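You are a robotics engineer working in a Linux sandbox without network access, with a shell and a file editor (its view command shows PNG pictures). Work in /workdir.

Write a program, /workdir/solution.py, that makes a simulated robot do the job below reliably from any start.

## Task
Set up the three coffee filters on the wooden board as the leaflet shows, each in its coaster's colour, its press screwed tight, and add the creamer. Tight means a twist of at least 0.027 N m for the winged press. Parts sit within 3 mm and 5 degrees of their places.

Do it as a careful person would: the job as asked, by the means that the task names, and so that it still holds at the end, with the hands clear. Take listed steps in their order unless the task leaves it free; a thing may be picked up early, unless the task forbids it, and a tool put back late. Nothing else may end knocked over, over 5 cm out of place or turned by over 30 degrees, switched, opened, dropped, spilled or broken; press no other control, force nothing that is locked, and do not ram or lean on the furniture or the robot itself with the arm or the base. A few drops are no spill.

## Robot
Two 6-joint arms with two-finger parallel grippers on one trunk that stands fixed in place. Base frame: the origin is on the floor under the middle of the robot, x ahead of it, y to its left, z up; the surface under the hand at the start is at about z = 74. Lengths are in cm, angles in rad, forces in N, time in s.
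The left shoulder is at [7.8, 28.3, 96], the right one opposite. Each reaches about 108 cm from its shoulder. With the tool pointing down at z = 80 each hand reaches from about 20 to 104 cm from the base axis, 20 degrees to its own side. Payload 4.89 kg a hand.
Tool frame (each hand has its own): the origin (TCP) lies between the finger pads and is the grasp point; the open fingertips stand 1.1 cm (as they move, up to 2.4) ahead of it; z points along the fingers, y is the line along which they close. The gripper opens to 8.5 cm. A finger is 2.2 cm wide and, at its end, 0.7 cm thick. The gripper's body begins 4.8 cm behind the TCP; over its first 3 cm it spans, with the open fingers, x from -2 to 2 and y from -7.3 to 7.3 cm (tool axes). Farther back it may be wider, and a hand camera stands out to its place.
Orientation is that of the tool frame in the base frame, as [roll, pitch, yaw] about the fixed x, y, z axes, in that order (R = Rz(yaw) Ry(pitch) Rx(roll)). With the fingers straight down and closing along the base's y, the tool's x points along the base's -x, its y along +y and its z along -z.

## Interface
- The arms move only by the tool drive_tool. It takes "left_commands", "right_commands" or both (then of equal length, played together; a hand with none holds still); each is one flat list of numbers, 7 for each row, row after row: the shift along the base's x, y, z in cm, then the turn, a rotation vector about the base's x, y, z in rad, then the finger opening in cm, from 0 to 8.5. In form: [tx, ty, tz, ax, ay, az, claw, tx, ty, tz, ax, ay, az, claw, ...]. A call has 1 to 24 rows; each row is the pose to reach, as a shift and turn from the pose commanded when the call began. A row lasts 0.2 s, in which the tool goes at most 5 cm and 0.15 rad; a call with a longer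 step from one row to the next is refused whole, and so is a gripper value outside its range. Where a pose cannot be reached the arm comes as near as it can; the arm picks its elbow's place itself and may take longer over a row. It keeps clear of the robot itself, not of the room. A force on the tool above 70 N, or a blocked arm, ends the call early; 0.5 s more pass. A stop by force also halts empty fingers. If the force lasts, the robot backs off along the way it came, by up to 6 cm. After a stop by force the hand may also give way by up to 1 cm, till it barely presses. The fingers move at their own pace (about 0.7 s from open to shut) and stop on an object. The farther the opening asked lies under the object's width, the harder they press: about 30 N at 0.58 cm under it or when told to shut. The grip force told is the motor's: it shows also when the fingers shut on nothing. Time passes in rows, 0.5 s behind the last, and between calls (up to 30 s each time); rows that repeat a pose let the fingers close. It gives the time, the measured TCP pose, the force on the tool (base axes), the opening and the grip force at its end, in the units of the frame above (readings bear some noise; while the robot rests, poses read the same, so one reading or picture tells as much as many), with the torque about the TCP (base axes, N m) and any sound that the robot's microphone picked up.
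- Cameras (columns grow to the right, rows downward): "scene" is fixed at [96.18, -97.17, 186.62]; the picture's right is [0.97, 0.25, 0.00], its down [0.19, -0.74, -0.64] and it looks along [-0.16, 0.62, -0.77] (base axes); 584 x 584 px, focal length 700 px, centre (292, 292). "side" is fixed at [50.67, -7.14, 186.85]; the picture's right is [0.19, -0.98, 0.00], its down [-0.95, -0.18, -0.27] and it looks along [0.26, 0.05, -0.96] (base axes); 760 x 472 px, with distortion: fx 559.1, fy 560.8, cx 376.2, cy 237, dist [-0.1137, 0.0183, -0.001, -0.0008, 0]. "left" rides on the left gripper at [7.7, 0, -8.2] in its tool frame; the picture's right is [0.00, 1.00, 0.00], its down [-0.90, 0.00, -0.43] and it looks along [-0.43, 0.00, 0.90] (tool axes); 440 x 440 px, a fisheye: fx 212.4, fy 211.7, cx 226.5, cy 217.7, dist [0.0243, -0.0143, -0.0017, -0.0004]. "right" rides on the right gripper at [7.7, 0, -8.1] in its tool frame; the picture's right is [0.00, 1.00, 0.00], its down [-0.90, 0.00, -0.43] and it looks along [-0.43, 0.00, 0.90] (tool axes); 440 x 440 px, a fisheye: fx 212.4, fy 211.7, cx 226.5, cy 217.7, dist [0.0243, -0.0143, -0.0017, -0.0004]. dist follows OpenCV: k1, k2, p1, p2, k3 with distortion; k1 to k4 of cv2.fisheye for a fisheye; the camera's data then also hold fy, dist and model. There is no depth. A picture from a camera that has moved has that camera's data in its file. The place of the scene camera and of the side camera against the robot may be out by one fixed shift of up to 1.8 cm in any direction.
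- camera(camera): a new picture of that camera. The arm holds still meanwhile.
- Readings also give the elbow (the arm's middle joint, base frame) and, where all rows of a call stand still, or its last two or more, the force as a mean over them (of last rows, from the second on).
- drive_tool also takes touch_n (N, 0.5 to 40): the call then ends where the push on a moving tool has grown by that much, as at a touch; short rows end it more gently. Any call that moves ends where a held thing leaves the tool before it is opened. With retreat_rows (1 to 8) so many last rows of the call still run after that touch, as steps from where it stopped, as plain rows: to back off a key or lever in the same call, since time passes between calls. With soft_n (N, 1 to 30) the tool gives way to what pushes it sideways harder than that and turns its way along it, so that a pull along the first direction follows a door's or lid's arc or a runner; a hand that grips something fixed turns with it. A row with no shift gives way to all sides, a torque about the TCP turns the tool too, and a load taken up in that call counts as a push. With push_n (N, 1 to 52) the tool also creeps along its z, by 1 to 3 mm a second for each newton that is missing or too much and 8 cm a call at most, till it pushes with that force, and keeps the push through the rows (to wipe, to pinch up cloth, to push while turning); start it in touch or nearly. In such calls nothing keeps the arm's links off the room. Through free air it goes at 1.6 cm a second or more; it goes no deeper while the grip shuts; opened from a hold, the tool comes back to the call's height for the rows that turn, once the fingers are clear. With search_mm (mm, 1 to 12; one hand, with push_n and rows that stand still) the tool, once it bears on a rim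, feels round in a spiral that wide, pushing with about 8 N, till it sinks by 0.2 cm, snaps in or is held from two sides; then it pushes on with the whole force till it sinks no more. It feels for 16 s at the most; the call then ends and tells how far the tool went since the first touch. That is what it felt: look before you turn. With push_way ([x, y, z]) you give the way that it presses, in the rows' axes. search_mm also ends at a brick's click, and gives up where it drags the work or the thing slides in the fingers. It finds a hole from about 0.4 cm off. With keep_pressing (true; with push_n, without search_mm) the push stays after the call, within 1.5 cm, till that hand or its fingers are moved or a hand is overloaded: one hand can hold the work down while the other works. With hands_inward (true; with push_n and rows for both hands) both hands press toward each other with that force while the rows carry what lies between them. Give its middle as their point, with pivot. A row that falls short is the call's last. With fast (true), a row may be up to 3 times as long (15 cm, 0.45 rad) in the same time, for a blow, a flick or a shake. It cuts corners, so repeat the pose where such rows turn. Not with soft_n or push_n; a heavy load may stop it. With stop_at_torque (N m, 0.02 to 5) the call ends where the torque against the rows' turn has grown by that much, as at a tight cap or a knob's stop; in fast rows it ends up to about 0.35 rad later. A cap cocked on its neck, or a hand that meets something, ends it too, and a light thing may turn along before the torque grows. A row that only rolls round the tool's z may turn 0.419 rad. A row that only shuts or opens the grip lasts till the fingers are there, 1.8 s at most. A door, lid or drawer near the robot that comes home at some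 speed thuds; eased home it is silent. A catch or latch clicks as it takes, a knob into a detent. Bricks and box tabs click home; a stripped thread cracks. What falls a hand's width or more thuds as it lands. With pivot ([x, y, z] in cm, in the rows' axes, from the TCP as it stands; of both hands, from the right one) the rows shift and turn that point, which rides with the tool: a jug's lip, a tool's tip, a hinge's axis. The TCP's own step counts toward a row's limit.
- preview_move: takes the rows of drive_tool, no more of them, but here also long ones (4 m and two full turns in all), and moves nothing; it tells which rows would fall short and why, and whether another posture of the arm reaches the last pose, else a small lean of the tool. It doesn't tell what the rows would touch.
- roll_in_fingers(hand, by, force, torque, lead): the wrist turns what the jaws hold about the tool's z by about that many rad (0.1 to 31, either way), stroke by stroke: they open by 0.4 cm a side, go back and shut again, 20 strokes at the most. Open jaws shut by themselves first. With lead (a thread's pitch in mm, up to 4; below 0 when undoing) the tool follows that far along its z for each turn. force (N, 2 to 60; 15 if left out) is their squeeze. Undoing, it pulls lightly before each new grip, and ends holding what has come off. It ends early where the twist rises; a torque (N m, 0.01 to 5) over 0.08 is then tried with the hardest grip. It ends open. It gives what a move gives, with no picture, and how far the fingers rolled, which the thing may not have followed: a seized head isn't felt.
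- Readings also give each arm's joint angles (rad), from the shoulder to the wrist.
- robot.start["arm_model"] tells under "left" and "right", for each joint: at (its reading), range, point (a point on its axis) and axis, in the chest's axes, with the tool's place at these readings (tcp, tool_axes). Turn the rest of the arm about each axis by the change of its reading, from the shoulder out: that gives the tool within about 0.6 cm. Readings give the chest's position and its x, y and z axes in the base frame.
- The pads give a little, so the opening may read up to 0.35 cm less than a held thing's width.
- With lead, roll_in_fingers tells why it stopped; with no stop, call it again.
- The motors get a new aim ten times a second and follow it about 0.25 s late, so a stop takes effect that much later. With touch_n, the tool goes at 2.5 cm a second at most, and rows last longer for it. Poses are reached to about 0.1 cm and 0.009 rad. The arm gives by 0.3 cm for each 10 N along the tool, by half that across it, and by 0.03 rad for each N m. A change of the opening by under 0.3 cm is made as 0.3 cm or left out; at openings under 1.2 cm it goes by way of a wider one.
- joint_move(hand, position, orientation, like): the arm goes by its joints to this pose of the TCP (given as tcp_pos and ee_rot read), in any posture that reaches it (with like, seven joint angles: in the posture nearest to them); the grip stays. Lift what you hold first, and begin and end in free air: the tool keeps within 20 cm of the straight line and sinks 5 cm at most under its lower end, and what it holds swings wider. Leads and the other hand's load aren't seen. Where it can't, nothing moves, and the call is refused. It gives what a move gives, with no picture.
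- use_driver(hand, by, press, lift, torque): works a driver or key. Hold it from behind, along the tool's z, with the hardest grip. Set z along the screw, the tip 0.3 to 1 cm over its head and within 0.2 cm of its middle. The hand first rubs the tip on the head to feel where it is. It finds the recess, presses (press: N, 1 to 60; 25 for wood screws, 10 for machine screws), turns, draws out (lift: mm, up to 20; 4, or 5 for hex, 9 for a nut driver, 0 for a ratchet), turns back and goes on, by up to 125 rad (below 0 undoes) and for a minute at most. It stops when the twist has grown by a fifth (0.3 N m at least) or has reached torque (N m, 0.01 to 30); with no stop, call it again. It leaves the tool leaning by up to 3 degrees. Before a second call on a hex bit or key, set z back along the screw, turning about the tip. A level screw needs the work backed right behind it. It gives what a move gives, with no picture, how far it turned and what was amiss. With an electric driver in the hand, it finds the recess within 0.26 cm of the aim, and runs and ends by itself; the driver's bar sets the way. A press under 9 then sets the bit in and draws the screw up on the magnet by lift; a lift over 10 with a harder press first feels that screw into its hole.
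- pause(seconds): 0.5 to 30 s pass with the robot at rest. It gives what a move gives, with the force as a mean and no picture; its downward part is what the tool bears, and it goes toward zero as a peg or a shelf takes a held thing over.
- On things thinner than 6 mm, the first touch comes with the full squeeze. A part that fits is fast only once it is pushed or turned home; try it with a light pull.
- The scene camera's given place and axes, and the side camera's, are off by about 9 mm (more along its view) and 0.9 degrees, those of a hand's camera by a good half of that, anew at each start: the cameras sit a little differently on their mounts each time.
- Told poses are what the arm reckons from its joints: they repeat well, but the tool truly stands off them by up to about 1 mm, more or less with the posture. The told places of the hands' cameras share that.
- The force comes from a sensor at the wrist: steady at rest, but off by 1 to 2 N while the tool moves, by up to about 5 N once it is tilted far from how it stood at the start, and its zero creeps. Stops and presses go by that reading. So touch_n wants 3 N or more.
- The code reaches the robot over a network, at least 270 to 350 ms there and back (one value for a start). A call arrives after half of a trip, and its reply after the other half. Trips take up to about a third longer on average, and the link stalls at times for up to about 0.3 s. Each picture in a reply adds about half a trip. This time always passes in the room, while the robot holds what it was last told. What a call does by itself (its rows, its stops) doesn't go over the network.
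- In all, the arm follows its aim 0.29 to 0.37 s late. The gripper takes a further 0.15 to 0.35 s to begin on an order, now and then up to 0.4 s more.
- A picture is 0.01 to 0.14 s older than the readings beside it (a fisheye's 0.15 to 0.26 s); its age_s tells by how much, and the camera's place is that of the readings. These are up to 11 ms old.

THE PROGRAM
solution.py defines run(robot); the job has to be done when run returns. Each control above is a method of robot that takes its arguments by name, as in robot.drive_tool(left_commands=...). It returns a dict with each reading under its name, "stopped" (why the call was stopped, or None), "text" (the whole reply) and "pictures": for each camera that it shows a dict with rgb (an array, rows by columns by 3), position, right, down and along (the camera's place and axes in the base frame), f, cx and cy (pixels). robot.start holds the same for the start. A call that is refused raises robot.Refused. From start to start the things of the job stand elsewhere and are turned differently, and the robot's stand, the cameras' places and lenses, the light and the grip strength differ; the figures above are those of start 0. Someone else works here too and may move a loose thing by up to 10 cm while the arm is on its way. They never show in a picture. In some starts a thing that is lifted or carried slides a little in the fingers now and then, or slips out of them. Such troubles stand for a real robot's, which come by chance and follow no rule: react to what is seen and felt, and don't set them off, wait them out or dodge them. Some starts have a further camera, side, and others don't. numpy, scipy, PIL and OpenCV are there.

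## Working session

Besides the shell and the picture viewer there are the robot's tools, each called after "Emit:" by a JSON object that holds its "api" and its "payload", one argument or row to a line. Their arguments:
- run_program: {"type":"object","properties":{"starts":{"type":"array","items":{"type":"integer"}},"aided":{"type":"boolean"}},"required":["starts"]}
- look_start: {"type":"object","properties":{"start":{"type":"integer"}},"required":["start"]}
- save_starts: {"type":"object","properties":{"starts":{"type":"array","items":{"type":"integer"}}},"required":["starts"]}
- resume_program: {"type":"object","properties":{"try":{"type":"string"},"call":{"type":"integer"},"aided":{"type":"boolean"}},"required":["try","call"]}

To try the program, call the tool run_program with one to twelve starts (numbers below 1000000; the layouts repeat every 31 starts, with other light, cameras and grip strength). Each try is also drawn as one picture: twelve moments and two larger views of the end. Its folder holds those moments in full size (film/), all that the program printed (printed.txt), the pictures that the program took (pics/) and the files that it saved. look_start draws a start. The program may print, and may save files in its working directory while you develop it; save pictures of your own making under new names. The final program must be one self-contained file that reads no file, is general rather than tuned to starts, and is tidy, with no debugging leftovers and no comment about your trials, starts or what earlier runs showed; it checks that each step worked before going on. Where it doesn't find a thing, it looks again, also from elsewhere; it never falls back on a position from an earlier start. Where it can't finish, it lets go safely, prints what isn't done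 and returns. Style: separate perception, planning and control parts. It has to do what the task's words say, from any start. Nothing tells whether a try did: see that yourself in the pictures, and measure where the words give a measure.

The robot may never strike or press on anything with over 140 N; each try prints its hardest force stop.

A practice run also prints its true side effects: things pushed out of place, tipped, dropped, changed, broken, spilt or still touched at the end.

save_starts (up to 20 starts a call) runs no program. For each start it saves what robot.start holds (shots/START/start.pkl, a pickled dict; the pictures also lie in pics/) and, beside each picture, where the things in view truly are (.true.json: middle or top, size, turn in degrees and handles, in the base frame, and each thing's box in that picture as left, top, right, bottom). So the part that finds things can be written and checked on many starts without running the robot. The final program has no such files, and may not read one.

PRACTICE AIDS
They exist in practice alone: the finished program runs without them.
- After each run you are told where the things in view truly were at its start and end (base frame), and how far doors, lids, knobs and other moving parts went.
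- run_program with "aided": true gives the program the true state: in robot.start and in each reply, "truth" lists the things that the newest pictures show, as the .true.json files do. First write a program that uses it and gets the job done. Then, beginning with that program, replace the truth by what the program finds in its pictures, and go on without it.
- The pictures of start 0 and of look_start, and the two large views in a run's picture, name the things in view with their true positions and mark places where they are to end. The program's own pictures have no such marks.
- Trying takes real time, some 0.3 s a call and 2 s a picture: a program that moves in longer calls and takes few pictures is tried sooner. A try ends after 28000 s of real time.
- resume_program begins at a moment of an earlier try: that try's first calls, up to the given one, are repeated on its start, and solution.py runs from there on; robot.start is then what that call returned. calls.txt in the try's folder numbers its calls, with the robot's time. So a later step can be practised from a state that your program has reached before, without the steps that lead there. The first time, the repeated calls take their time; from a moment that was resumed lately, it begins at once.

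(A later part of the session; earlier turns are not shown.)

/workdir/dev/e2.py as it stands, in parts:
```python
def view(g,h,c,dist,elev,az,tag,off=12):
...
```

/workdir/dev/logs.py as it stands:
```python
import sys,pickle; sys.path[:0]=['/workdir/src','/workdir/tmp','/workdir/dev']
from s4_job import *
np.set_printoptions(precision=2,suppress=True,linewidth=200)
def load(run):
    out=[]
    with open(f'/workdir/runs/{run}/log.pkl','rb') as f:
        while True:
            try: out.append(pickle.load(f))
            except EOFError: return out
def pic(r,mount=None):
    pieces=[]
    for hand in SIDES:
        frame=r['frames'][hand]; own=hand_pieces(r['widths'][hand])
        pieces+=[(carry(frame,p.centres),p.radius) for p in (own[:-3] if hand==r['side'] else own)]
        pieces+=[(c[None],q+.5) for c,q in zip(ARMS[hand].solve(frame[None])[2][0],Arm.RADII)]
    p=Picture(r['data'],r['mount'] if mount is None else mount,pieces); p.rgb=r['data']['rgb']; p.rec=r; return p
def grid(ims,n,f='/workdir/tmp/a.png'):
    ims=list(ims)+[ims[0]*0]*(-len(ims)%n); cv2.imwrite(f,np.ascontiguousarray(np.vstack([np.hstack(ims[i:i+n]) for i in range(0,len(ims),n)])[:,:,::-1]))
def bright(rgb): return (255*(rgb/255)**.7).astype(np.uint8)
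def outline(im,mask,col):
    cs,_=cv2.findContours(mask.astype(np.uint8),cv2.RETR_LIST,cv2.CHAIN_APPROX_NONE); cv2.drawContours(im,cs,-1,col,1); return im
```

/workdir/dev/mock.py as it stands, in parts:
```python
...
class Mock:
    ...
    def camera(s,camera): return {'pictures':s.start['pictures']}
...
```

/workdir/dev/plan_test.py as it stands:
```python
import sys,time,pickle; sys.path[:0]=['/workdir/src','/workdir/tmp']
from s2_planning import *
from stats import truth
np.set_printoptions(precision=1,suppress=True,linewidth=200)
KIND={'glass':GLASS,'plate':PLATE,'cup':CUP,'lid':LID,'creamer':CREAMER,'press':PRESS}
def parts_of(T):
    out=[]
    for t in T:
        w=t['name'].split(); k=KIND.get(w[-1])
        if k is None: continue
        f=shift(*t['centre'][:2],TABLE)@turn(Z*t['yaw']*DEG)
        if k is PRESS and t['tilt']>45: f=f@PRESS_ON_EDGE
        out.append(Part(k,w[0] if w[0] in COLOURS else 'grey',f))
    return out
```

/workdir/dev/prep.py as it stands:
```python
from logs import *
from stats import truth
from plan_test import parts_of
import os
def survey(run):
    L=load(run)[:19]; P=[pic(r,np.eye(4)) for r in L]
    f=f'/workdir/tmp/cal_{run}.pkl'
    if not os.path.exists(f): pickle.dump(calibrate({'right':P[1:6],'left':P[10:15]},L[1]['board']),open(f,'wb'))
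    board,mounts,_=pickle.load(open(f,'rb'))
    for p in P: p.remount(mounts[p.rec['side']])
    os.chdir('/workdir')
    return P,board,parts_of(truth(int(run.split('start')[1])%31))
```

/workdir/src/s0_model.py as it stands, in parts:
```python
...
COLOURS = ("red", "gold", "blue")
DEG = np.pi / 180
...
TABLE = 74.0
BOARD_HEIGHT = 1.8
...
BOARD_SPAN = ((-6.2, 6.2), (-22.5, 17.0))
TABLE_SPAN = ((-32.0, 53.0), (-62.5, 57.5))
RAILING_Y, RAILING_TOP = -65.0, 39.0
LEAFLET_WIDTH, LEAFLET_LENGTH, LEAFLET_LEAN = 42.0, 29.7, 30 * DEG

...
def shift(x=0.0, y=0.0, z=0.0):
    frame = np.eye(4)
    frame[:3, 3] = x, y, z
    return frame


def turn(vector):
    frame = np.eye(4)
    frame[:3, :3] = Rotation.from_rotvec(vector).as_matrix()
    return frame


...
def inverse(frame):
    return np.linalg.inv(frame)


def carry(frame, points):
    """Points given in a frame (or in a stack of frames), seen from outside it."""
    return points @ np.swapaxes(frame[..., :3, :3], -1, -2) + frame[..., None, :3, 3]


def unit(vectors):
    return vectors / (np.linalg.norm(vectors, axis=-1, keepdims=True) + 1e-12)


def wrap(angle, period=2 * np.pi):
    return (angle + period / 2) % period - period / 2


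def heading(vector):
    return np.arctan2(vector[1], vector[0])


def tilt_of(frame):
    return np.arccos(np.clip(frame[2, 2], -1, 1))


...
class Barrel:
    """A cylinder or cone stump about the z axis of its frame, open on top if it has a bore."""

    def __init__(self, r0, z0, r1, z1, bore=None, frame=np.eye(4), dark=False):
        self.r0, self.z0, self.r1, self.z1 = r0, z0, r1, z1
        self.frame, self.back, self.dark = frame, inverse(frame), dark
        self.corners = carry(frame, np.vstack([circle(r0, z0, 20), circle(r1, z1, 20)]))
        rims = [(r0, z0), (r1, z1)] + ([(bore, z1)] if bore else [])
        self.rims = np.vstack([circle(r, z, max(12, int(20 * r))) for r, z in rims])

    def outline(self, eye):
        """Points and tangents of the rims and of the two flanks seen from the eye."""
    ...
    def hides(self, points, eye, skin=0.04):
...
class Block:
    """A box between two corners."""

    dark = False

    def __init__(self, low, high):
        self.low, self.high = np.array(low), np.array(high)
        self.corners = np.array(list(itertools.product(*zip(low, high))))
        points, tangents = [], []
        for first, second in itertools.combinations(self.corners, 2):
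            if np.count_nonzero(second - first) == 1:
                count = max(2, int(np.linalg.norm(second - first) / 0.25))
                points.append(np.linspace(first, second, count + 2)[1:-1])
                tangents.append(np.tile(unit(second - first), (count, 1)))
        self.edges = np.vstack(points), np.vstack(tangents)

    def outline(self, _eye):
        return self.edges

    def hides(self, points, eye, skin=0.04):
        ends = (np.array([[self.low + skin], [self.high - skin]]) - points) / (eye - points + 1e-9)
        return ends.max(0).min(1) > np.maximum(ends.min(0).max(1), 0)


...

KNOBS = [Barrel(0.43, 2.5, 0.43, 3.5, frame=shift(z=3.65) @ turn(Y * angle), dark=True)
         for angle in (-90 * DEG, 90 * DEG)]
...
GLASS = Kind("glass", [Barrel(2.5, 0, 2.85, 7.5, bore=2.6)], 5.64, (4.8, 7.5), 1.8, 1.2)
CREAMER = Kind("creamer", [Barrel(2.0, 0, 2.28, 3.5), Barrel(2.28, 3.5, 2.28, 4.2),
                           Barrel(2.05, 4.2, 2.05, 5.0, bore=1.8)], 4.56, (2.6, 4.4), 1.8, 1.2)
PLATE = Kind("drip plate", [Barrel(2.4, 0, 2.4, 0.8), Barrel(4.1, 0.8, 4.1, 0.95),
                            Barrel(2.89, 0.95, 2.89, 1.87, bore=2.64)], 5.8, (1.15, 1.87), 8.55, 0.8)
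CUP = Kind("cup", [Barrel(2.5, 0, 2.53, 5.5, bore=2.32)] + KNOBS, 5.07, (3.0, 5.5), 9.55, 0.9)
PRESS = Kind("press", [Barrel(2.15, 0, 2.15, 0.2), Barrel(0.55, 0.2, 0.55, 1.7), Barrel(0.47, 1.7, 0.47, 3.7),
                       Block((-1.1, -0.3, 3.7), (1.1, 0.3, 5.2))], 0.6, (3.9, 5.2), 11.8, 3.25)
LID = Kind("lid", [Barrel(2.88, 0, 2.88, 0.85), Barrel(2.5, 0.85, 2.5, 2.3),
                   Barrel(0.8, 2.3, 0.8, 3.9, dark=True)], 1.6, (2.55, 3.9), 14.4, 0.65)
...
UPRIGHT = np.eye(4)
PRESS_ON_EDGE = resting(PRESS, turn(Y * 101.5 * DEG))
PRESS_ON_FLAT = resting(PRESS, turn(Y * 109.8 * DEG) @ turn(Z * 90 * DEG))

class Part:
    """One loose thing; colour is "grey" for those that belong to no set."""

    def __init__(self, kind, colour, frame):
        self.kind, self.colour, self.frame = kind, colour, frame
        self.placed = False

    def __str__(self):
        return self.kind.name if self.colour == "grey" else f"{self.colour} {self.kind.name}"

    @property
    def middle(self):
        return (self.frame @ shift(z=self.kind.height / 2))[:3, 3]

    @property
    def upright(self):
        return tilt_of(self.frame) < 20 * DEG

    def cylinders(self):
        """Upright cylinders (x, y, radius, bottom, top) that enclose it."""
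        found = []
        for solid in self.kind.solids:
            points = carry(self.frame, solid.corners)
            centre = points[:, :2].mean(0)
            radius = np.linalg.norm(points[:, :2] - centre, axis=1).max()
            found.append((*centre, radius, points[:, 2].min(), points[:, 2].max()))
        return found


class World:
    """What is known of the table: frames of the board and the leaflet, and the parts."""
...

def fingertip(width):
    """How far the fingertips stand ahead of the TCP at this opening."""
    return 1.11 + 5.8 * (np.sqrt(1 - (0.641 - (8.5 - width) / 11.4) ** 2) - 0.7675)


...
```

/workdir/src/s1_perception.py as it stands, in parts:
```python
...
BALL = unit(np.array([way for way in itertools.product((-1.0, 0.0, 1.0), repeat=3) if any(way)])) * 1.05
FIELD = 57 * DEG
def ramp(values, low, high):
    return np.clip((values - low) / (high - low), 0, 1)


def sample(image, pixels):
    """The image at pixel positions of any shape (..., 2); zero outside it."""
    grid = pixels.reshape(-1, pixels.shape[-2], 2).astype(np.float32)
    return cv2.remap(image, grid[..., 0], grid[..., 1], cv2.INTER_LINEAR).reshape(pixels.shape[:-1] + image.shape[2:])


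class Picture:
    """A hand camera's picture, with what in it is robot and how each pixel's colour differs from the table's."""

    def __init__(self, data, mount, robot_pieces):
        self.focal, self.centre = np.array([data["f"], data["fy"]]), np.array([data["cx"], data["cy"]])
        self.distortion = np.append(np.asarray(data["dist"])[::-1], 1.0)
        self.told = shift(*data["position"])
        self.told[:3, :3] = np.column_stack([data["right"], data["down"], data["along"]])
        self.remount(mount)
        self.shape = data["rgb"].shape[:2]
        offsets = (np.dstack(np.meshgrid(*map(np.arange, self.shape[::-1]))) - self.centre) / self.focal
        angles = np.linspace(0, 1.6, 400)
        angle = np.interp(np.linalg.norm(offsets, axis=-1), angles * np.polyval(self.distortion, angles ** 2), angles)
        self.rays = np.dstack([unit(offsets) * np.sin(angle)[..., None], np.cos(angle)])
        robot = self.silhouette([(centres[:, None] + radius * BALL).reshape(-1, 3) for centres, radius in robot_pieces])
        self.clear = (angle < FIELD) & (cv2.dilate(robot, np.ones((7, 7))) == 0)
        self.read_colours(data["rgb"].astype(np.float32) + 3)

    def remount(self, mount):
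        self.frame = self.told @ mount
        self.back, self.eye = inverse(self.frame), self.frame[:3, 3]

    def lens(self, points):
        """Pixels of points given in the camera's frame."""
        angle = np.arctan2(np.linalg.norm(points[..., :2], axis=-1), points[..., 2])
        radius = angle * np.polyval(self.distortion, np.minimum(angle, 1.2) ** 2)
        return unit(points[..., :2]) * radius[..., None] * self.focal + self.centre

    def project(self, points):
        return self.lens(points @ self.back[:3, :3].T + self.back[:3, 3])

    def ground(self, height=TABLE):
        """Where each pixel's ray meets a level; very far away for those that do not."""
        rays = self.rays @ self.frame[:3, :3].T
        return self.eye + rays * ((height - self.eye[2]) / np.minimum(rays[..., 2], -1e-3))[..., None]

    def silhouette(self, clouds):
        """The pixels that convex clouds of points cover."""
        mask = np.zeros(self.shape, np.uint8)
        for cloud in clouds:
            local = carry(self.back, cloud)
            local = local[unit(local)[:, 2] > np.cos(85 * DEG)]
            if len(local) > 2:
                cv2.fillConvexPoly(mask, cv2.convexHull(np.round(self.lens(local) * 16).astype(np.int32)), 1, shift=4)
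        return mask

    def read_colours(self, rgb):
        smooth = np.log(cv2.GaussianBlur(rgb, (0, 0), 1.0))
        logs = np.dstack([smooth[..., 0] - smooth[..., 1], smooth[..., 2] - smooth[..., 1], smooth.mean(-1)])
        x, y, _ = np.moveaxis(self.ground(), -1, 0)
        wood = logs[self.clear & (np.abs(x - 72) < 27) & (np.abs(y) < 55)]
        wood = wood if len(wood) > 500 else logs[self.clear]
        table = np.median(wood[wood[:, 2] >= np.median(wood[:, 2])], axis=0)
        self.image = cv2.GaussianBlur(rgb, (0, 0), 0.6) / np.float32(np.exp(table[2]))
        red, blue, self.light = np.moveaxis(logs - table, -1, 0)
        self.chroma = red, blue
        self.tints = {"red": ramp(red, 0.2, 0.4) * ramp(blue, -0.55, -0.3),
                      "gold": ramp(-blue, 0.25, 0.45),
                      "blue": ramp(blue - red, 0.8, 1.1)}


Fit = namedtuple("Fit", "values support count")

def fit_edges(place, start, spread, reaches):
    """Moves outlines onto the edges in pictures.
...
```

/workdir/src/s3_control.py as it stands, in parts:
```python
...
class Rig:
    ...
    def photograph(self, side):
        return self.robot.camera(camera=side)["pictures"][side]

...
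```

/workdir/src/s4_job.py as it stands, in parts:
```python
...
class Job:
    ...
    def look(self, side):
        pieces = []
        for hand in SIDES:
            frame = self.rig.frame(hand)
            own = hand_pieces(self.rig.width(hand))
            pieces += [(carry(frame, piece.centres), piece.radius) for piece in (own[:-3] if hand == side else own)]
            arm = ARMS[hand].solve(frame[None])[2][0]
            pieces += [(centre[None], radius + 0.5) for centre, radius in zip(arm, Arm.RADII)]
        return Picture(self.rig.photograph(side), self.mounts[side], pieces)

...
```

View /workdir/tmp/a.png

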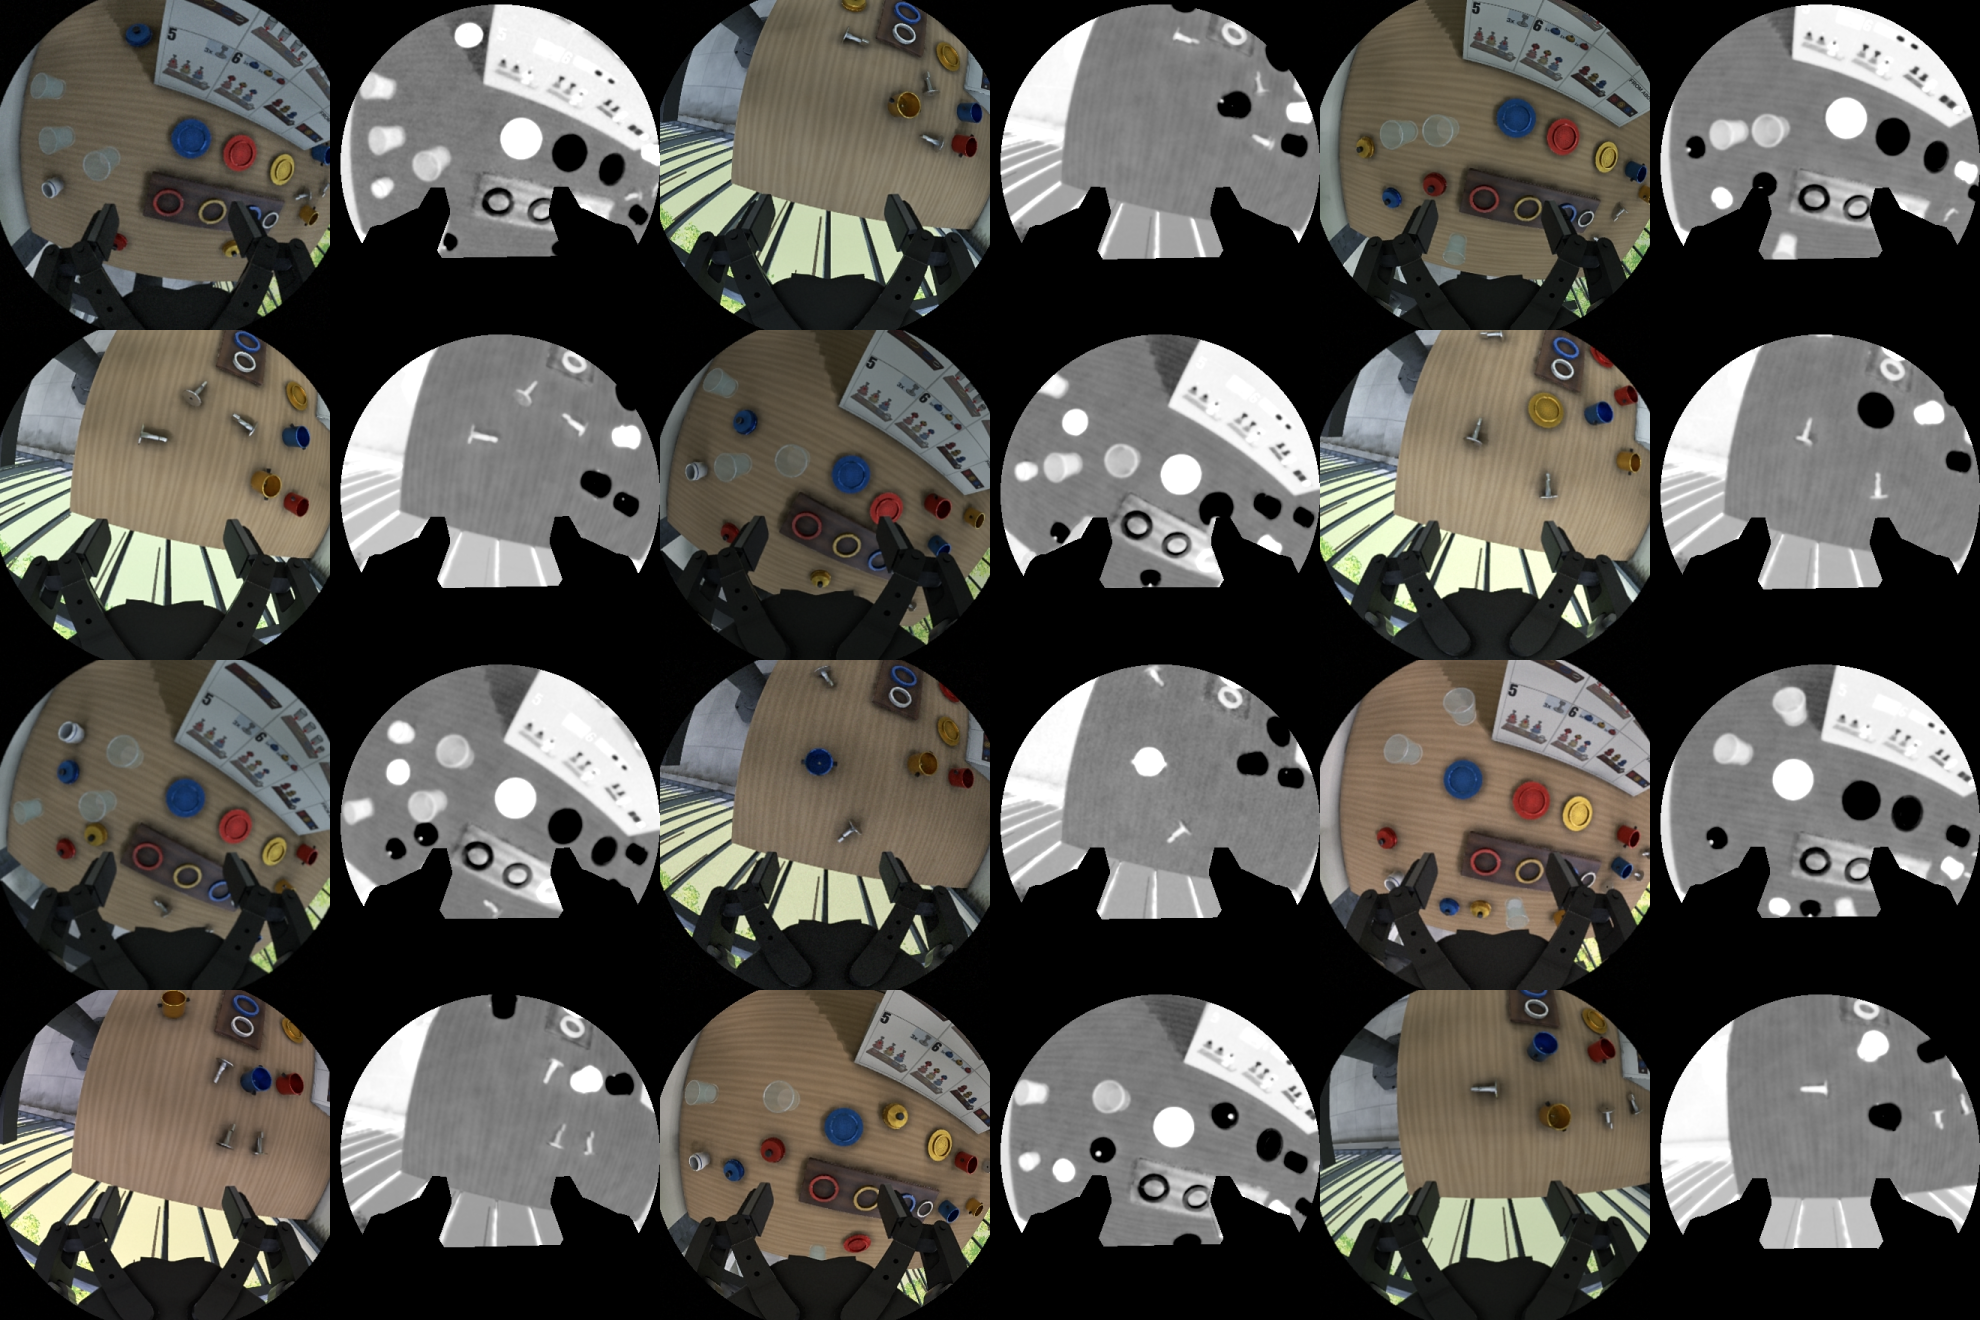

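```bash
cd /workdir; python3 - <<'E'
s=open('src/s1_perception.py').read()
a=s.index('class Picture:'); b=s.index('Fit = namedtuple')
s=s[:a]+'''class Picture:
    """A hand camera's picture, with what in it is robot, what is table, and the colour of each pixel."""

    def __init__(self, data, robot_pieces, mount, world):
        self.focal, self.centre = np.array([data["f"], data["fy"]]), np.array([data["cx"], data["cy"]])
        self.distortion = np.append(np.asarray(data["dist"])[::-1], 1.0)
        self.told = shift(*data["position"])
        self.told[:3, :3] = np.column_stack([data["right"], data["down"], data["along"]])
        self.rgb, self.shape = data["rgb"], data["rgb"].shape[:2]
        self.robot = [(centres[:, None] + radius * BALL).reshape(-1, 3) for centres, radius in robot_pieces]
        self.interpret(mount, world)

    def interpret(self, mount, world):
        """Reads the picture with what is now known of the camera's mount and of the table."""
        self.frame = self.told @ mount
        self.back, self.eye = inverse(self.frame), self.frame[:3, 3]
        offsets = (np.dstack(np.meshgrid(*map(np.arange, self.shape[::-1]))) - self.centre) / self.focal
        angles = np.linspace(0, 1.6, 400)
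        angle = np.interp(np.linalg.norm(offsets, axis=-1), angles * np.polyval(self.distortion, angles ** 2), angles)
        rays = np.dstack([unit(offsets) * np.sin(angle)[..., None], np.cos(angle)]) @ self.frame[:3, :3].T
        ground = self.eye + rays * ((TABLE - self.eye[2]) / np.minimum(rays[..., 2], -1e-3))[..., None]
        self.clear = (angle < FIELD) & ~self.silhouette(self.robot, 3)
        if world.board is None:
            self.table = self.clear & (np.abs(ground[..., 0] - 72) < 25) & (np.abs(ground[..., 1]) < 45)
        else:
            local = carry(inverse(world.board), ground)[..., :2]
            low, high = np.transpose(TABLE_SPAN)
            self.table = self.clear & ((local > low + 0.8) & (local < high - 0.8)).all(-1)
            self.table &= ~self.silhouette(world.furniture(), 2)
        self.read_colours()

    def lens(self, points):
        """Pixels of points given in the camera's frame."""
        angle = np.arctan2(np.linalg.norm(points[..., :2], axis=-1), points[..., 2])
        radius = angle * np.polyval(self.distortion, np.minimum(angle, 1.2) ** 2)
        return unit(points[..., :2]) * radius[..., None] * self.focal + self.centre

    def project(self, points):
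        return self.lens(points @ self.back[:3, :3].T + self.back[:3, 3])

    def silhouette(self, clouds, grown=0):
        """The pixels that convex clouds of points cover, grown by so many pixels."""
        mask = np.zeros(self.shape, np.uint8)
        for cloud in clouds:
            local = carry(self.back, cloud)
            local = local[unit(local)[:, 2] > np.cos(85 * DEG)]
            if len(local) > 2:
                cv2.fillConvexPoly(mask, cv2.convexHull(np.round(self.lens(local) * 16).astype(np.int32)), 1, shift=4)
        return cv2.dilate(mask, np.ones((2 * grown + 1,) * 2)) > 0

    def covered(self, parts, grown=0):
        return self.silhouette([carry(part.frame, solid.corners) for part in parts for solid in part.kind.solids], grown)

    def read_colours(self):
        """Sorts pixels by how their hue differs from the table's, which takes out light and colour cast."""
        rgb = self.rgb.astype(np.float32) + 3
        smooth = np.log(cv2.GaussianBlur(rgb, (0, 0), 0.9))
        logs = np.dstack([smooth[..., 0] - smooth[..., 1], smooth[..., 2] - smooth[..., 1], smooth.mean(-1)])
        wood = np.median(logs[self.table if self.table.sum() > 500 else self.clear], axis=0)
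        self.image = cv2.GaussianBlur(rgb, (0, 0), 0.6) / np.float32(np.exp(wood[2]))
        red, blue, self.light = np.moveaxis(logs - wood, -1, 0)
        self.tints = {"red": ramp(red, 0.2, 0.4) * ramp(blue, -0.55, -0.3),
                      "gold": ramp(-blue, 0.22, 0.4),
                      "blue": ramp(blue - red, 0.7, 1.0)}
        self.tints["grey"] = ramp(blue - red, 0.06, 0.16) * (1 - self.tints["blue"])
        self.wood = np.clip(1 - sum(self.tints.values()), 0, 1)

    def sharpness(self, point):
        """Pixels per square cm of a level surface at the point; zero where the view is poor."""
        way = self.eye - point
        distance = np.linalg.norm(way)
        if way[2] < 0.35 * distance or not sample(self.clear.view(np.uint8), self.project(point + 2 * BALL)).any():
            return 0.0
        return self.focal.prod() * way[2] / distance ** 3


'''+s[b:]
s+='''

def find_leaflet(pictures, board):
    """The frame under the middle of the leaflet's lower edge: paper just inside its border, wood just outside."""
    def border(inset):
        half = LEAFLET_WIDTH / 2 - inset
        flat = ([(y, inset) for y in np.linspace(-18, 18, 13)]
                + [(y, up) for y in (-half, half) for up in np.linspace(2, 14, 6)])
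        return np.array([(up * np.sin(LEAFLET_LEAN), y, LEAFLET_FOOT + up * np.cos(LEAFLET_LEAN)) for y, up in flat])

    frame = board @ shift(x=25)
    for step, count in ((2.5, 4), (1.0, 3), (0.4, 3)):
        steps = np.arange(-count, count + 1) * step
        frames = np.array([frame @ shift(x, y) @ turn(Z * angle * 1.5 * DEG)
                           for x, y, angle in itertools.product(steps, repeat=3)])
        score = sum(sign * sample((2 * picture.wood - 1) * picture.table,
                                  picture.project(carry(frames, border(-sign * step)))).sum(1)
                    for picture in pictures for sign in (-1, 1))
        frame = frames[score.argmax()]
    return frame


Sighting = namedtuple("Sighting", "gain quality kind frame")
CELL = 0.25


def evidence(picture, colour, others):
    """Per pixel: 1 where it has the colour, -1 where it is bare table, 0 where it tells nothing."""
    return (picture.tints[colour] - picture.wood) * (picture.table & ~picture.covered(others, 2))


def best_views(pictures, point, count):
    ranked = sorted(((picture.sharpness(point), index) for index, picture in enumerate(pictures)), reverse=True)
    return [index for sharpness, index in ranked[:count] if sharpness > 0]


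def match_silhouettes(pictures, maps, kind, rests, spot, reach=3.0):
    """For each way the kind may rest near the spot: where its silhouettes fit the evidence best."""
    level = TABLE + carry(rests[0], kind.corners)[:, 2].mean()
    centre = np.append(spot, level)
    span = int(reach / CELL)
    gains, areas = np.zeros((2, len(rests), 2 * span + 1, 2 * span + 1))
    for index in best_views(pictures, centre, 5):
        picture, eye = pictures[index], pictures[index].eye - centre
        shadows = []
        for rest in rests:
            clouds = [carry(shift(z=TABLE - level) @ rest, solid.corners) for solid in kind.solids]
            shadows.append([(eye + (cloud - eye) * eye[2] / np.maximum(eye[2] - cloud[:, 2:], 2.0))[:, :2] / CELL
                            for cloud in clouds])
        half = min(60, int(max(np.abs(cloud).max() for clouds in shadows for cloud in clouds)) + 2)
        steps = np.arange(-half - span, half + span + 1) * CELL
        patch = sample(maps[index], picture.project(centre + np.dstack(np.meshgrid(steps, steps, [0.0]))))
        weight = picture.sharpness(centre) * CELL ** 2
        for number, clouds in enumerate(shadows):
            layers = np.zeros((2 * half + 1, 2 * half + 1), np.uint8)
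            for solid, cloud in zip(kind.solids, clouds):
                cv2.fillConvexPoly(layers, cv2.convexHull(np.round((cloud + half) * 16).astype(np.int32)),
                                   2 if solid.mirror else 1, shift=4)
            for layer, values in ((1, patch), (2, np.where(patch > 0, 0.5, 0.1).astype(np.float32) * patch)):
                template = (layers == layer).astype(np.float32)
                if template.any():
                    gains[number] += weight * cv2.matchTemplate(values, template, cv2.TM_CCORR)
                    areas[number] += weight * cv2.matchTemplate(np.abs(values), template, cv2.TM_CCORR)
    found = []
    for rest, gain, area in zip(rests, gains, areas):
        row, column = np.unravel_index(gain.argmax(), gain.shape)
        frame = shift(*(spot + (np.array([column, row]) - span) * CELL), TABLE) @ rest
        found.append(Sighting(gain[row, column], gain[row, column] / (area[row, column] + 20), kind, frame))
    return sorted(found, key=lambda sighting: -sighting.gain)


def coloured_spots(pictures, maps, board):
    """Places on the table where the views agree that something of the colour stands."""
    cell = 0.5
    xs, ys = (np.arange(*span, cell) for span in TABLE_SPAN)
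    points = carry(board, np.dstack([*np.meshgrid(xs, ys, indexing="ij"), np.full((len(xs), len(ys)), 1.4)]))
    total, weights = 0.0, 1e-2
    for picture, values in zip(pictures, maps):
        way = picture.eye - points
        values = sample(values, picture.project(points)) * picture.focal.prod() * way[..., 2] / np.linalg.norm(way, axis=-1) ** 3
        total, weights = total + np.maximum(values, 0), weights + np.abs(values)
    share = cv2.GaussianBlur(ramp(total / (weights + 2), 0.3, 0.7), (0, 0), 1.2 / cell)
    spots = []
    while share.max() > 0.06 and len(spots) < 14:
        peak = np.unravel_index(share.argmax(), share.shape)
        spots.append(points[peak][:2])
        share[np.linalg.norm(points - points[peak], axis=-1) < 3.5] = 0
    return spots


def in_front(picture, part, others):
    """The usable pixels for a part: no robot, and none of the parts that stand nearer to the camera."""
    distance = np.linalg.norm(part.middle - picture.eye)
    return picture.clear & ~picture.covered(
        [other for other in others if other is not part and np.linalg.norm(other.middle - picture.eye) < distance], 2)


def fit_on_table(pictures, part, others, reaches=(3, 2, 2, 1.5, 1, 1)):
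    """Refines where a part stands or lies on the table. Returns its frame and the fit."""
    views = [(pictures[i], in_front(pictures[i], part, others)) for i in best_views(pictures, part.middle, 3)]
    spot = shift(*part.middle)
    rest = inverse(spot) @ part.frame

    def frame(values):
        return spot @ shift(*values[:2]) @ turn(Z * values[2]) @ rest

    fit = fit_edges(lambda values: [(picture, usable, part.kind, picture.back @ frame(values)) for picture, usable in views],
                    np.zeros(3), (0.5, 0.5, 0.2 if part.kind is PRESS or not part.upright else 1e-4), reaches)
    return frame(fit.values), fit


def turned_to_knobs(pictures, cup):
    """The cup's frame, turned about its axis so that its knobs lie on what is dark or grey."""
    frames = np.array([cup.frame @ turn(Z * angle) for angle in np.arange(-90, 90, 1.5) * DEG])
    knobs = np.array([(sign * x, y, z) for sign in (-1, 1) for x in (2.8, 3.05, 3.3)
                      for y in (-0.3, 0, 0.3) for z in (3.45, 3.85)])
    points = carry(frames, knobs)
    score = np.zeros(len(frames))
    for index in best_views(pictures, cup.middle, 3):
        picture, back = pictures[index], inverse(cup.frame)
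        seen = ~CUP.solids[0].hides(carry(back, points).reshape(-1, 3), carry(back, picture.eye[None])[0])
        black = ramp(-picture.light, 0.2, 0.8) * picture.tints["grey"] * picture.clear
        score += picture.sharpness(cup.middle) * (sample(black, picture.project(points)) * seen.reshape(len(frames), -1)).sum(1)
    return frames[sum(np.roll(score, step) for step in range(-3, 4)).argmax()]


def settle_on(pictures, sightings, colour, others):
    """Of rival sightings at one place, the part whose outline meets the most edges."""
    rivals = []
    for sighting in sightings:
        alike = any(rival.kind is sighting.kind and rival.frame[:3, 2] @ sighting.frame[:3, 2] > 0.9
                    and abs(rival.frame[:3, 0] @ sighting.frame[:3, 0]) > 0.8 for rival in rivals)
        if not alike and sighting.gain > 0.55 * sightings[0].gain and len(rivals) < 6:
            rivals.append(sighting)
    best, best_score = None, -np.inf
    for rival in rivals:
        part = Part(rival.kind, colour, rival.frame)
        if part.kind is CUP and part.upright:
            part.frame = turned_to_knobs(pictures, part)
        part.frame, fit = fit_on_table(pictures, part, others)
        score = fit.support + 0.3 * rival.gain / sightings[0].gain
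        if score > best_score:
            best, best_score = part, score
    return best


def find_parts(pictures, world, wanted):
    """Those of the wanted (kind, colour) that the pictures show, beside the parts already known."""
    found, wanted = [], list(wanted)
    for colour in (*COLOURS, "grey"):
        kinds = {kind for kind, tint in wanted if tint == colour}
        maps = [evidence(picture, colour, world.parts + found) for picture in pictures] if kinds else []
        places = [sorted((sighting for kind in kinds for rests in RESTS[kind]
                          for sighting in match_silhouettes(pictures, maps, kind, rests, spot)),
                         key=lambda sighting: -sighting.gain)
                  for spot in (coloured_spots(pictures, maps, world.board) if kinds else ())]
        for sightings in sorted(places, key=lambda sightings: -sightings[0].gain):
            sightings = [sighting for sighting in sightings if sighting.quality > 0.25 and sighting.gain > 25
                         and (sighting.kind, colour) in wanted and sighting.gain > 0.5 * sightings[0].gain
                         and not any(overlap(sighting, part) for part in world.parts + found)]
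            if sightings:
                found.append(settle_on(pictures, sightings, colour, world.parts + found))
                wanted.remove((found[-1].kind, colour))
    return found


def overlap(sighting, part):
    middle = (sighting.frame @ shift(z=sighting.kind.height / 2))[:2, 3]
    return np.linalg.norm(middle - part.middle[:2]) < 0.75 * (sighting.kind.radius + part.kind.radius)
'''
open('src/s1_perception.py','w').write(s)
s=open('src/s0_model.py').read()
s=s.replace("LEAFLET_WIDTH, LEAFLET_LENGTH, LEAFLET_LEAN = 42.0, 29.7, 30 * DEG","LEAFLET_WIDTH, LEAFLET_LENGTH, LEAFLET_FOOT, LEAFLET_LEAN = 42.0, 29.7, 1.0, 30 * DEG")
s=s.replace("bore=None, frame=np.eye(4), dark=False):","bore=None, frame=np.eye(4), mirror=False):").replace("self.frame, self.back, self.dark = frame, inverse(frame), dark","self.frame, self.back, self.mirror = frame, inverse(frame), mirror")
s=s.replace("    dark = False\n","    mirror = False\n").replace(", dark=True","").replace("[Barrel(2.15, 0, 2.15, 0.2), Barrel(0.55, 0.2, 0.55, 1.7), Barrel(0.47, 1.7, 0.47, 3.7),\n                       Block","[Barrel(2.15, 0, 2.15, 0.2, mirror=True), Barrel(0.55, 0.2, 0.55, 1.7),\n                       Barrel(0.47, 1.7, 0.47, 3.7), Block")
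s=s.replace('''

class Part:''','''

def all_round(rest, span=360, step=15):
    return [turn(Z * angle * DEG) @ rest for angle in range(0, span, step)]


# The ways in which each kind may stand or lie on the table.
RESTS = {kind: [[UPRIGHT]] for kind in (GLASS, CREAMER, PLATE, CUP, LID)}
RESTS[PRESS] = [all_round(PRESS_ON_EDGE) + all_round(PRESS_ON_FLAT), all_round(UPRIGHT, 180, 30)]
ALL_PARTS = ([(GLASS, "grey")] * 3 + [(CREAMER, "grey")] + [(PRESS, "grey")] * 3
             + list(itertools.product((PLATE, CUP, LID), COLOURS)))


class Part:''')
s=s.replace('''

def fingertip(''','''
    def furniture(self):
        """The board and the leaflet with its stand, as small convex clouds of points."""
        (front, back), (right, left) = BOARD_SPAN
        cuts = np.linspace(right, left, 7)
        clouds = [carry(self.board, np.array(list(itertools.product((front, 0, back), ends, (0, BOARD_HEIGHT + 0.4)))))
                  for ends in zip(cuts, cuts[1:])]
        if self.leaflet is not None:
            cuts, ups = np.linspace(-0.5, 0.5, 7) * (LEAFLET_WIDTH + 1), np.linspace(-1.5, LEAFLET_LENGTH, 6)
            for ends, span in itertools.product(zip(cuts, cuts[1:]), zip(ups, ups[1:])):
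                face = [(up * np.sin(LEAFLET_LEAN), LEAFLET_FOOT + up * np.cos(LEAFLET_LEAN)) for up in span]
                profile = face + [(20.0, 0.0)]
                clouds.append(carry(self.leaflet, np.array([(x, y, z) for y in ends for x, z in profile])))
        return clouds


def fingertip(''')
open('src/s0_model.py','w').write(s)
s=open('src/s4_job.py').read()
s=s.replace("Picture(self.rig.photograph(side), self.mounts[side], pieces)","Picture(self.rig.photograph(side), pieces, self.mounts[side], self.world)")
open('src/s4_job.py','w').write(s)
s=open('dev/logs.py').read()
s=s.replace("def pic(r,mount=None):","def world_of(r):\n    w=World(); w.board=r['board']; w.leaflet=r['leaflet']; w.colours=COLOURS\n    K={k.name:k for k in RESTS}\n    for n,c,f,pl in r['parts']: w.parts.append(Part(K[n],c,f)); w.parts[-1].placed=pl\n    return w\ndef pic(r,mount=None):").replace("Picture(r['data'],r['mount'] if mount is None else mount,pieces); p.rgb=r['data']['rgb'];","Picture(r['data'],pieces,r['mount'] if mount is None else mount,world_of(r));")
s+='''
def draw_part(im,p,part,col=(0,255,0),k=1,o=(0,0)):
    pts,_=part.kind.outline((inverse(part.frame)@p.frame)[:3,3])
    for q in (p.project(carry(part.frame,pts))-o+.5)*k-.5:
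        x,y=int(round(q[0])),int(round(q[1]))
        if 0<=x<im.shape[1] and 0<=y<im.shape[0]: im[y,x]=col
    return im
def crop(p,parts,size=300,pad=14,cols=((0,255,0),(255,0,255),(255,255,0))):
    uv=np.vstack([p.project(carry(q.frame,q.kind.corners)) for q in parts]); c=(uv.max(0)+uv.min(0))/2; h=(uv.max(0)-uv.min(0)).max()/2+pad; k=size/2/h; o=c-h
    im=cv2.warpAffine(bright(p.rgb),np.array([[k,0,(.5-o[0])*k-.5],[0,k,(.5-o[1])*k-.5]]),(size,size),flags=cv2.INTER_CUBIC)
    for q,col in zip(parts,cols): draw_part(im,p,q,col,k,o)
    return im
'''
open('dev/logs.py','w').write(s)
s=open('dev/prep.py').read()
s=s.replace("    for p in P: p.remount(mounts[p.rec['side']])\n","""    w=World(); w.board=board; w.colours=COLOURS
    for p in P: p.interpret(mounts[p.rec['side']],w)
    w.leaflet=find_leaflet(P,board)
    for p in P: p.interpret(mounts[p.rec['side']],w)
""").replace("return P,board,","return P,w,")
s+='''
def compare(F,T):
    out=[]; worst=0
    for t in T:
        c=[f for f in F if f.kind is t.kind and f.colour==t.colour]
        if not c: out.append(f'MISSING {t}'); continue
        f=min(c,key=lambda f:np.linalg.norm(f.middle-t.middle)); d=f.middle[:2]-t.middle[:2]; e=''
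        a=0
        if t.kind is CUP: a=wrap(heading(f.frame[:,0])-heading(t.frame[:,0]),np.pi)/DEG
        if t.kind is PRESS: a=wrap(heading(f.frame[:,2])-heading(t.frame[:,2]))/DEG; e=' tilt %.0f'%(tilt_of(f.frame)/DEG) if abs(tilt_of(f.frame)-tilt_of(t.frame))>.05 else ''
        worst=max(worst,np.linalg.norm(d))
        if np.linalg.norm(d)>.3 or abs(a)>6 or e: out.append(f'{t} {t.middle[:2]} off {d} {a:.0f}{e}')
    return out,round(worst,2)
'''
open('dev/prep.py','w').write(s)
E
cat > dev/t_survey.py <<'E'
from prep import *
import time
for run in sys.argv[1:]:
    t=time.time(); P,w,T=survey(run); t1=time.time()
    F=find_parts(P,w,ALL_PARTS); l=inverse(w.board)@w.leaflet
    print(run,'leaflet',l[:2,3],round(heading(l[:,0])/DEG,1),len(F),*compare(F,T),'t %.1f %.1f'%(t1-t,time.time()-t1),flush=True)
E
cd dev; python3 t_survey.py 013_start{1,2,3,4,5,6,7,8}
```

```text
013_start1 leaflet [21.4 -1.5] -3.4 16 [] 0.13 t 3.6 10.2
013_start2 leaflet [26.5  2.2] -4.4 16 ['press [ 75.7 -32.8] off [-10.6   3.1] -95'] 11.09 t 3.4 10.7
013_start3 leaflet [25.7 -3.5] 3.7 16 ['press [ 55.2 -22.9] off [-0.8 -0.1] -3'] 0.77 t 3.7 10.0
013_start4 leaflet [23.2 -2.9] 0.0 16 [] 0.19 t 3.5 10.5
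013_start5 leaflet [25.6 -8.3] 1.2 16 ['blue lid [57.  -9.1] off [0.4 0. ] 0'] 0.41 t 3.8 11.3
013_start6 leaflet [25.1 -5. ] 1.3 15 ['press [ 70.6 -26.3] off [  5.8 -12.5] -174'] 13.78 t 3.7 9.6
013_start7 leaflet [25.5 -9.1] -3.9 16 ['press [ 66.9 -38.1] off [-0.3  0.2] -1'] 0.33 t 3.3 11.7
013_start8 leaflet [23.1 -7.9] 4.4 16 ['blue cup [ 59.7 -27. ] off [-0.1  0.1] -54'] 0.18 t 3.4 10.6
```

```bash
cd /workdir/dev; rm -f ../tmp/a.png; cat > t2.py <<'E'
from prep import *
ims=[]
for run,near in (('013_start2',(75.7,-32.8)),('013_start3',(55.2,-22.9)),('013_start5',(57,-9)),('013_start6',(70.6,-26.3)),('013_start8',(59.7,-27))):
    P,w,T=survey(run); t=min(T,key=lambda t:np.linalg.norm(t.middle[:2]-near))
    F=find_parts(P,w,ALL_PARTS); f=[q for q in F if np.linalg.norm(q.middle-t.middle)<4]
    print(run,[(str(q),q.middle) for q in F if q.kind is PRESS])
    V=best_views(P,t.middle,5); print(V,[round(P[i].sharpness(t.middle)) for i in V])
    ims+=[crop(P[i],[t]+f) for i in V]
    p=P[18 if run[-1] in '258' else 7]; ims.append(cv2.resize(outline(bright(p.rgb),p.table,(0,255,0)),(300,300),interpolation=cv2.INTER_AREA))
    maps=[evidence(p,t.colour,[q for q in F if q.colour!=t.colour]) for p in P]
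    print(np.array(coloured_spots(P,maps,w.board)).round(1).tolist())
    print([(round(s.gain),round(s.quality,2)) for s in match_silhouettes(P,maps,t.kind,RESTS[t.kind][0],t.middle[:2])[:5]])
grid(ims,6)
E
python3 t2.py
```

```text
013_start2 [('press', array([56.5, 17.4, 75.6])), ('press', array([ 58.9, -41.3,  75.6])), ('press', array([ 65.1, -29.7,  75.6]))]
[8, 7, 6, 9, 11] [31, 26, 25, 24, 22]
[[56.3, 15.1], [86.3, 22.4], [83.4, 31.4], [63.8, 23.5], [53.8, 17.6], [58.8, 12.6], [87.4, 25.9], [75.9, -33.6], [57.9, -41.4], [83.8, 19.9], [53.8, 21.1], [83.4, 27.9], [64.9, -30.5], [89.8, 23.3]]
[(146, np.float64(0.25)), (132, np.float64(0.24)), (119, np.float64(0.2)), (81, np.float64(0.15)), (21, np.float64(0.04))]
013_start3 [('press', array([ 58.7, -48.1,  75.6])), ('press', array([ 54.4, -23. ,  75.6])), ('press', array([ 76.6, -55.4,  75.6]))]
[3, 12, 4, 9, 10] [67, 65, 55, 39, 37]
[[92.2, 34.5], [85.1, 9.5], [77.6, 21.0], [70.2, 32.5], [87.6, 12.0], [94.7, 36.9], [82.6, 7.0], [91.2, 38.0], [76.8, -56.0], [58.4, -48.9], [89.7, 32.0], [77.1, 17.5], [54.9, -23.4], [78.1, 24.5]]
[(485, np.float64(0.45)), (390, np.float64(0.36)), (375, np.float64(0.31)), (358, np.float64(0.36)), (338, np.float64(0.3))]
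013_start5 [('press', array([ 59.4, -48.7,  75.6])), ('press', array([ 67.4, -54.7,  75.6])), ('press', array([ 97.7, -47.1,  75.6]))]
[4, 12, 13, 10, 5] [96, 96, 68, 57, 44]
[[87.6, -5.0], [70.6, -39.0], [57.1, -9.0], [71.1, -42.5], [85.1, -7.5], [87.6, -1.5], [91.1, -4.5], [84.1, -4.0], [88.6, -8.5], [70.6, -35.5], [60.6, -9.0], [57.6, -12.5], [67.6, -41.0], [54.6, -6.5]]
[(7274, np.float64(0.98))]
013_start6 [('press', array([ 84.6, -38. ,  75.6])), ('press', array([ 76.4, -38.8,  75.6]))]
[8, 9, 2, 11, 1] [33, 27, 24, 23, 23]
[[60.0, 4.4], [104.0, 27.9], [92.5, 37.4], [59.5, 37.9], [107.0, 29.9], [57.5, 6.9], [56.5, 3.4], [95.0, 39.9], [100.5, 27.4], [107.5, 26.4], [84.9, -38.6], [76.4, -39.6], [103.5, 31.4], [90.0, 34.9]]
[(213, np.float64(0.29)), (180, np.float64(0.26)), (131, np.float64(0.21)), (90, np.float64(0.12)), (79, np.float64(0.13))]
013_start8 [('press', array([ 71.1, -47.6,  75.6])), ('press', array([ 84.2, -53.9,  75.6])), ('press', array([ 78.5, -39.2,  75.6]))]
[4, 9, 10, 1, 11] [46, 42, 34, 33, 32]
[[93.1, 1.9], [58.9, -27.4], [96.3, 35.8], [56.3, -29.9], [95.6, 4.3], [90.6, 4.4], [96.6, 0.8], [90.6, -0.6], [61.4, -24.9], [94.1, -1.6], [93.8, 33.4], [59.8, -30.9], [97.3, 32.3], [62.3, -28.4]]
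[(4275, np.float64(0.92))]
```

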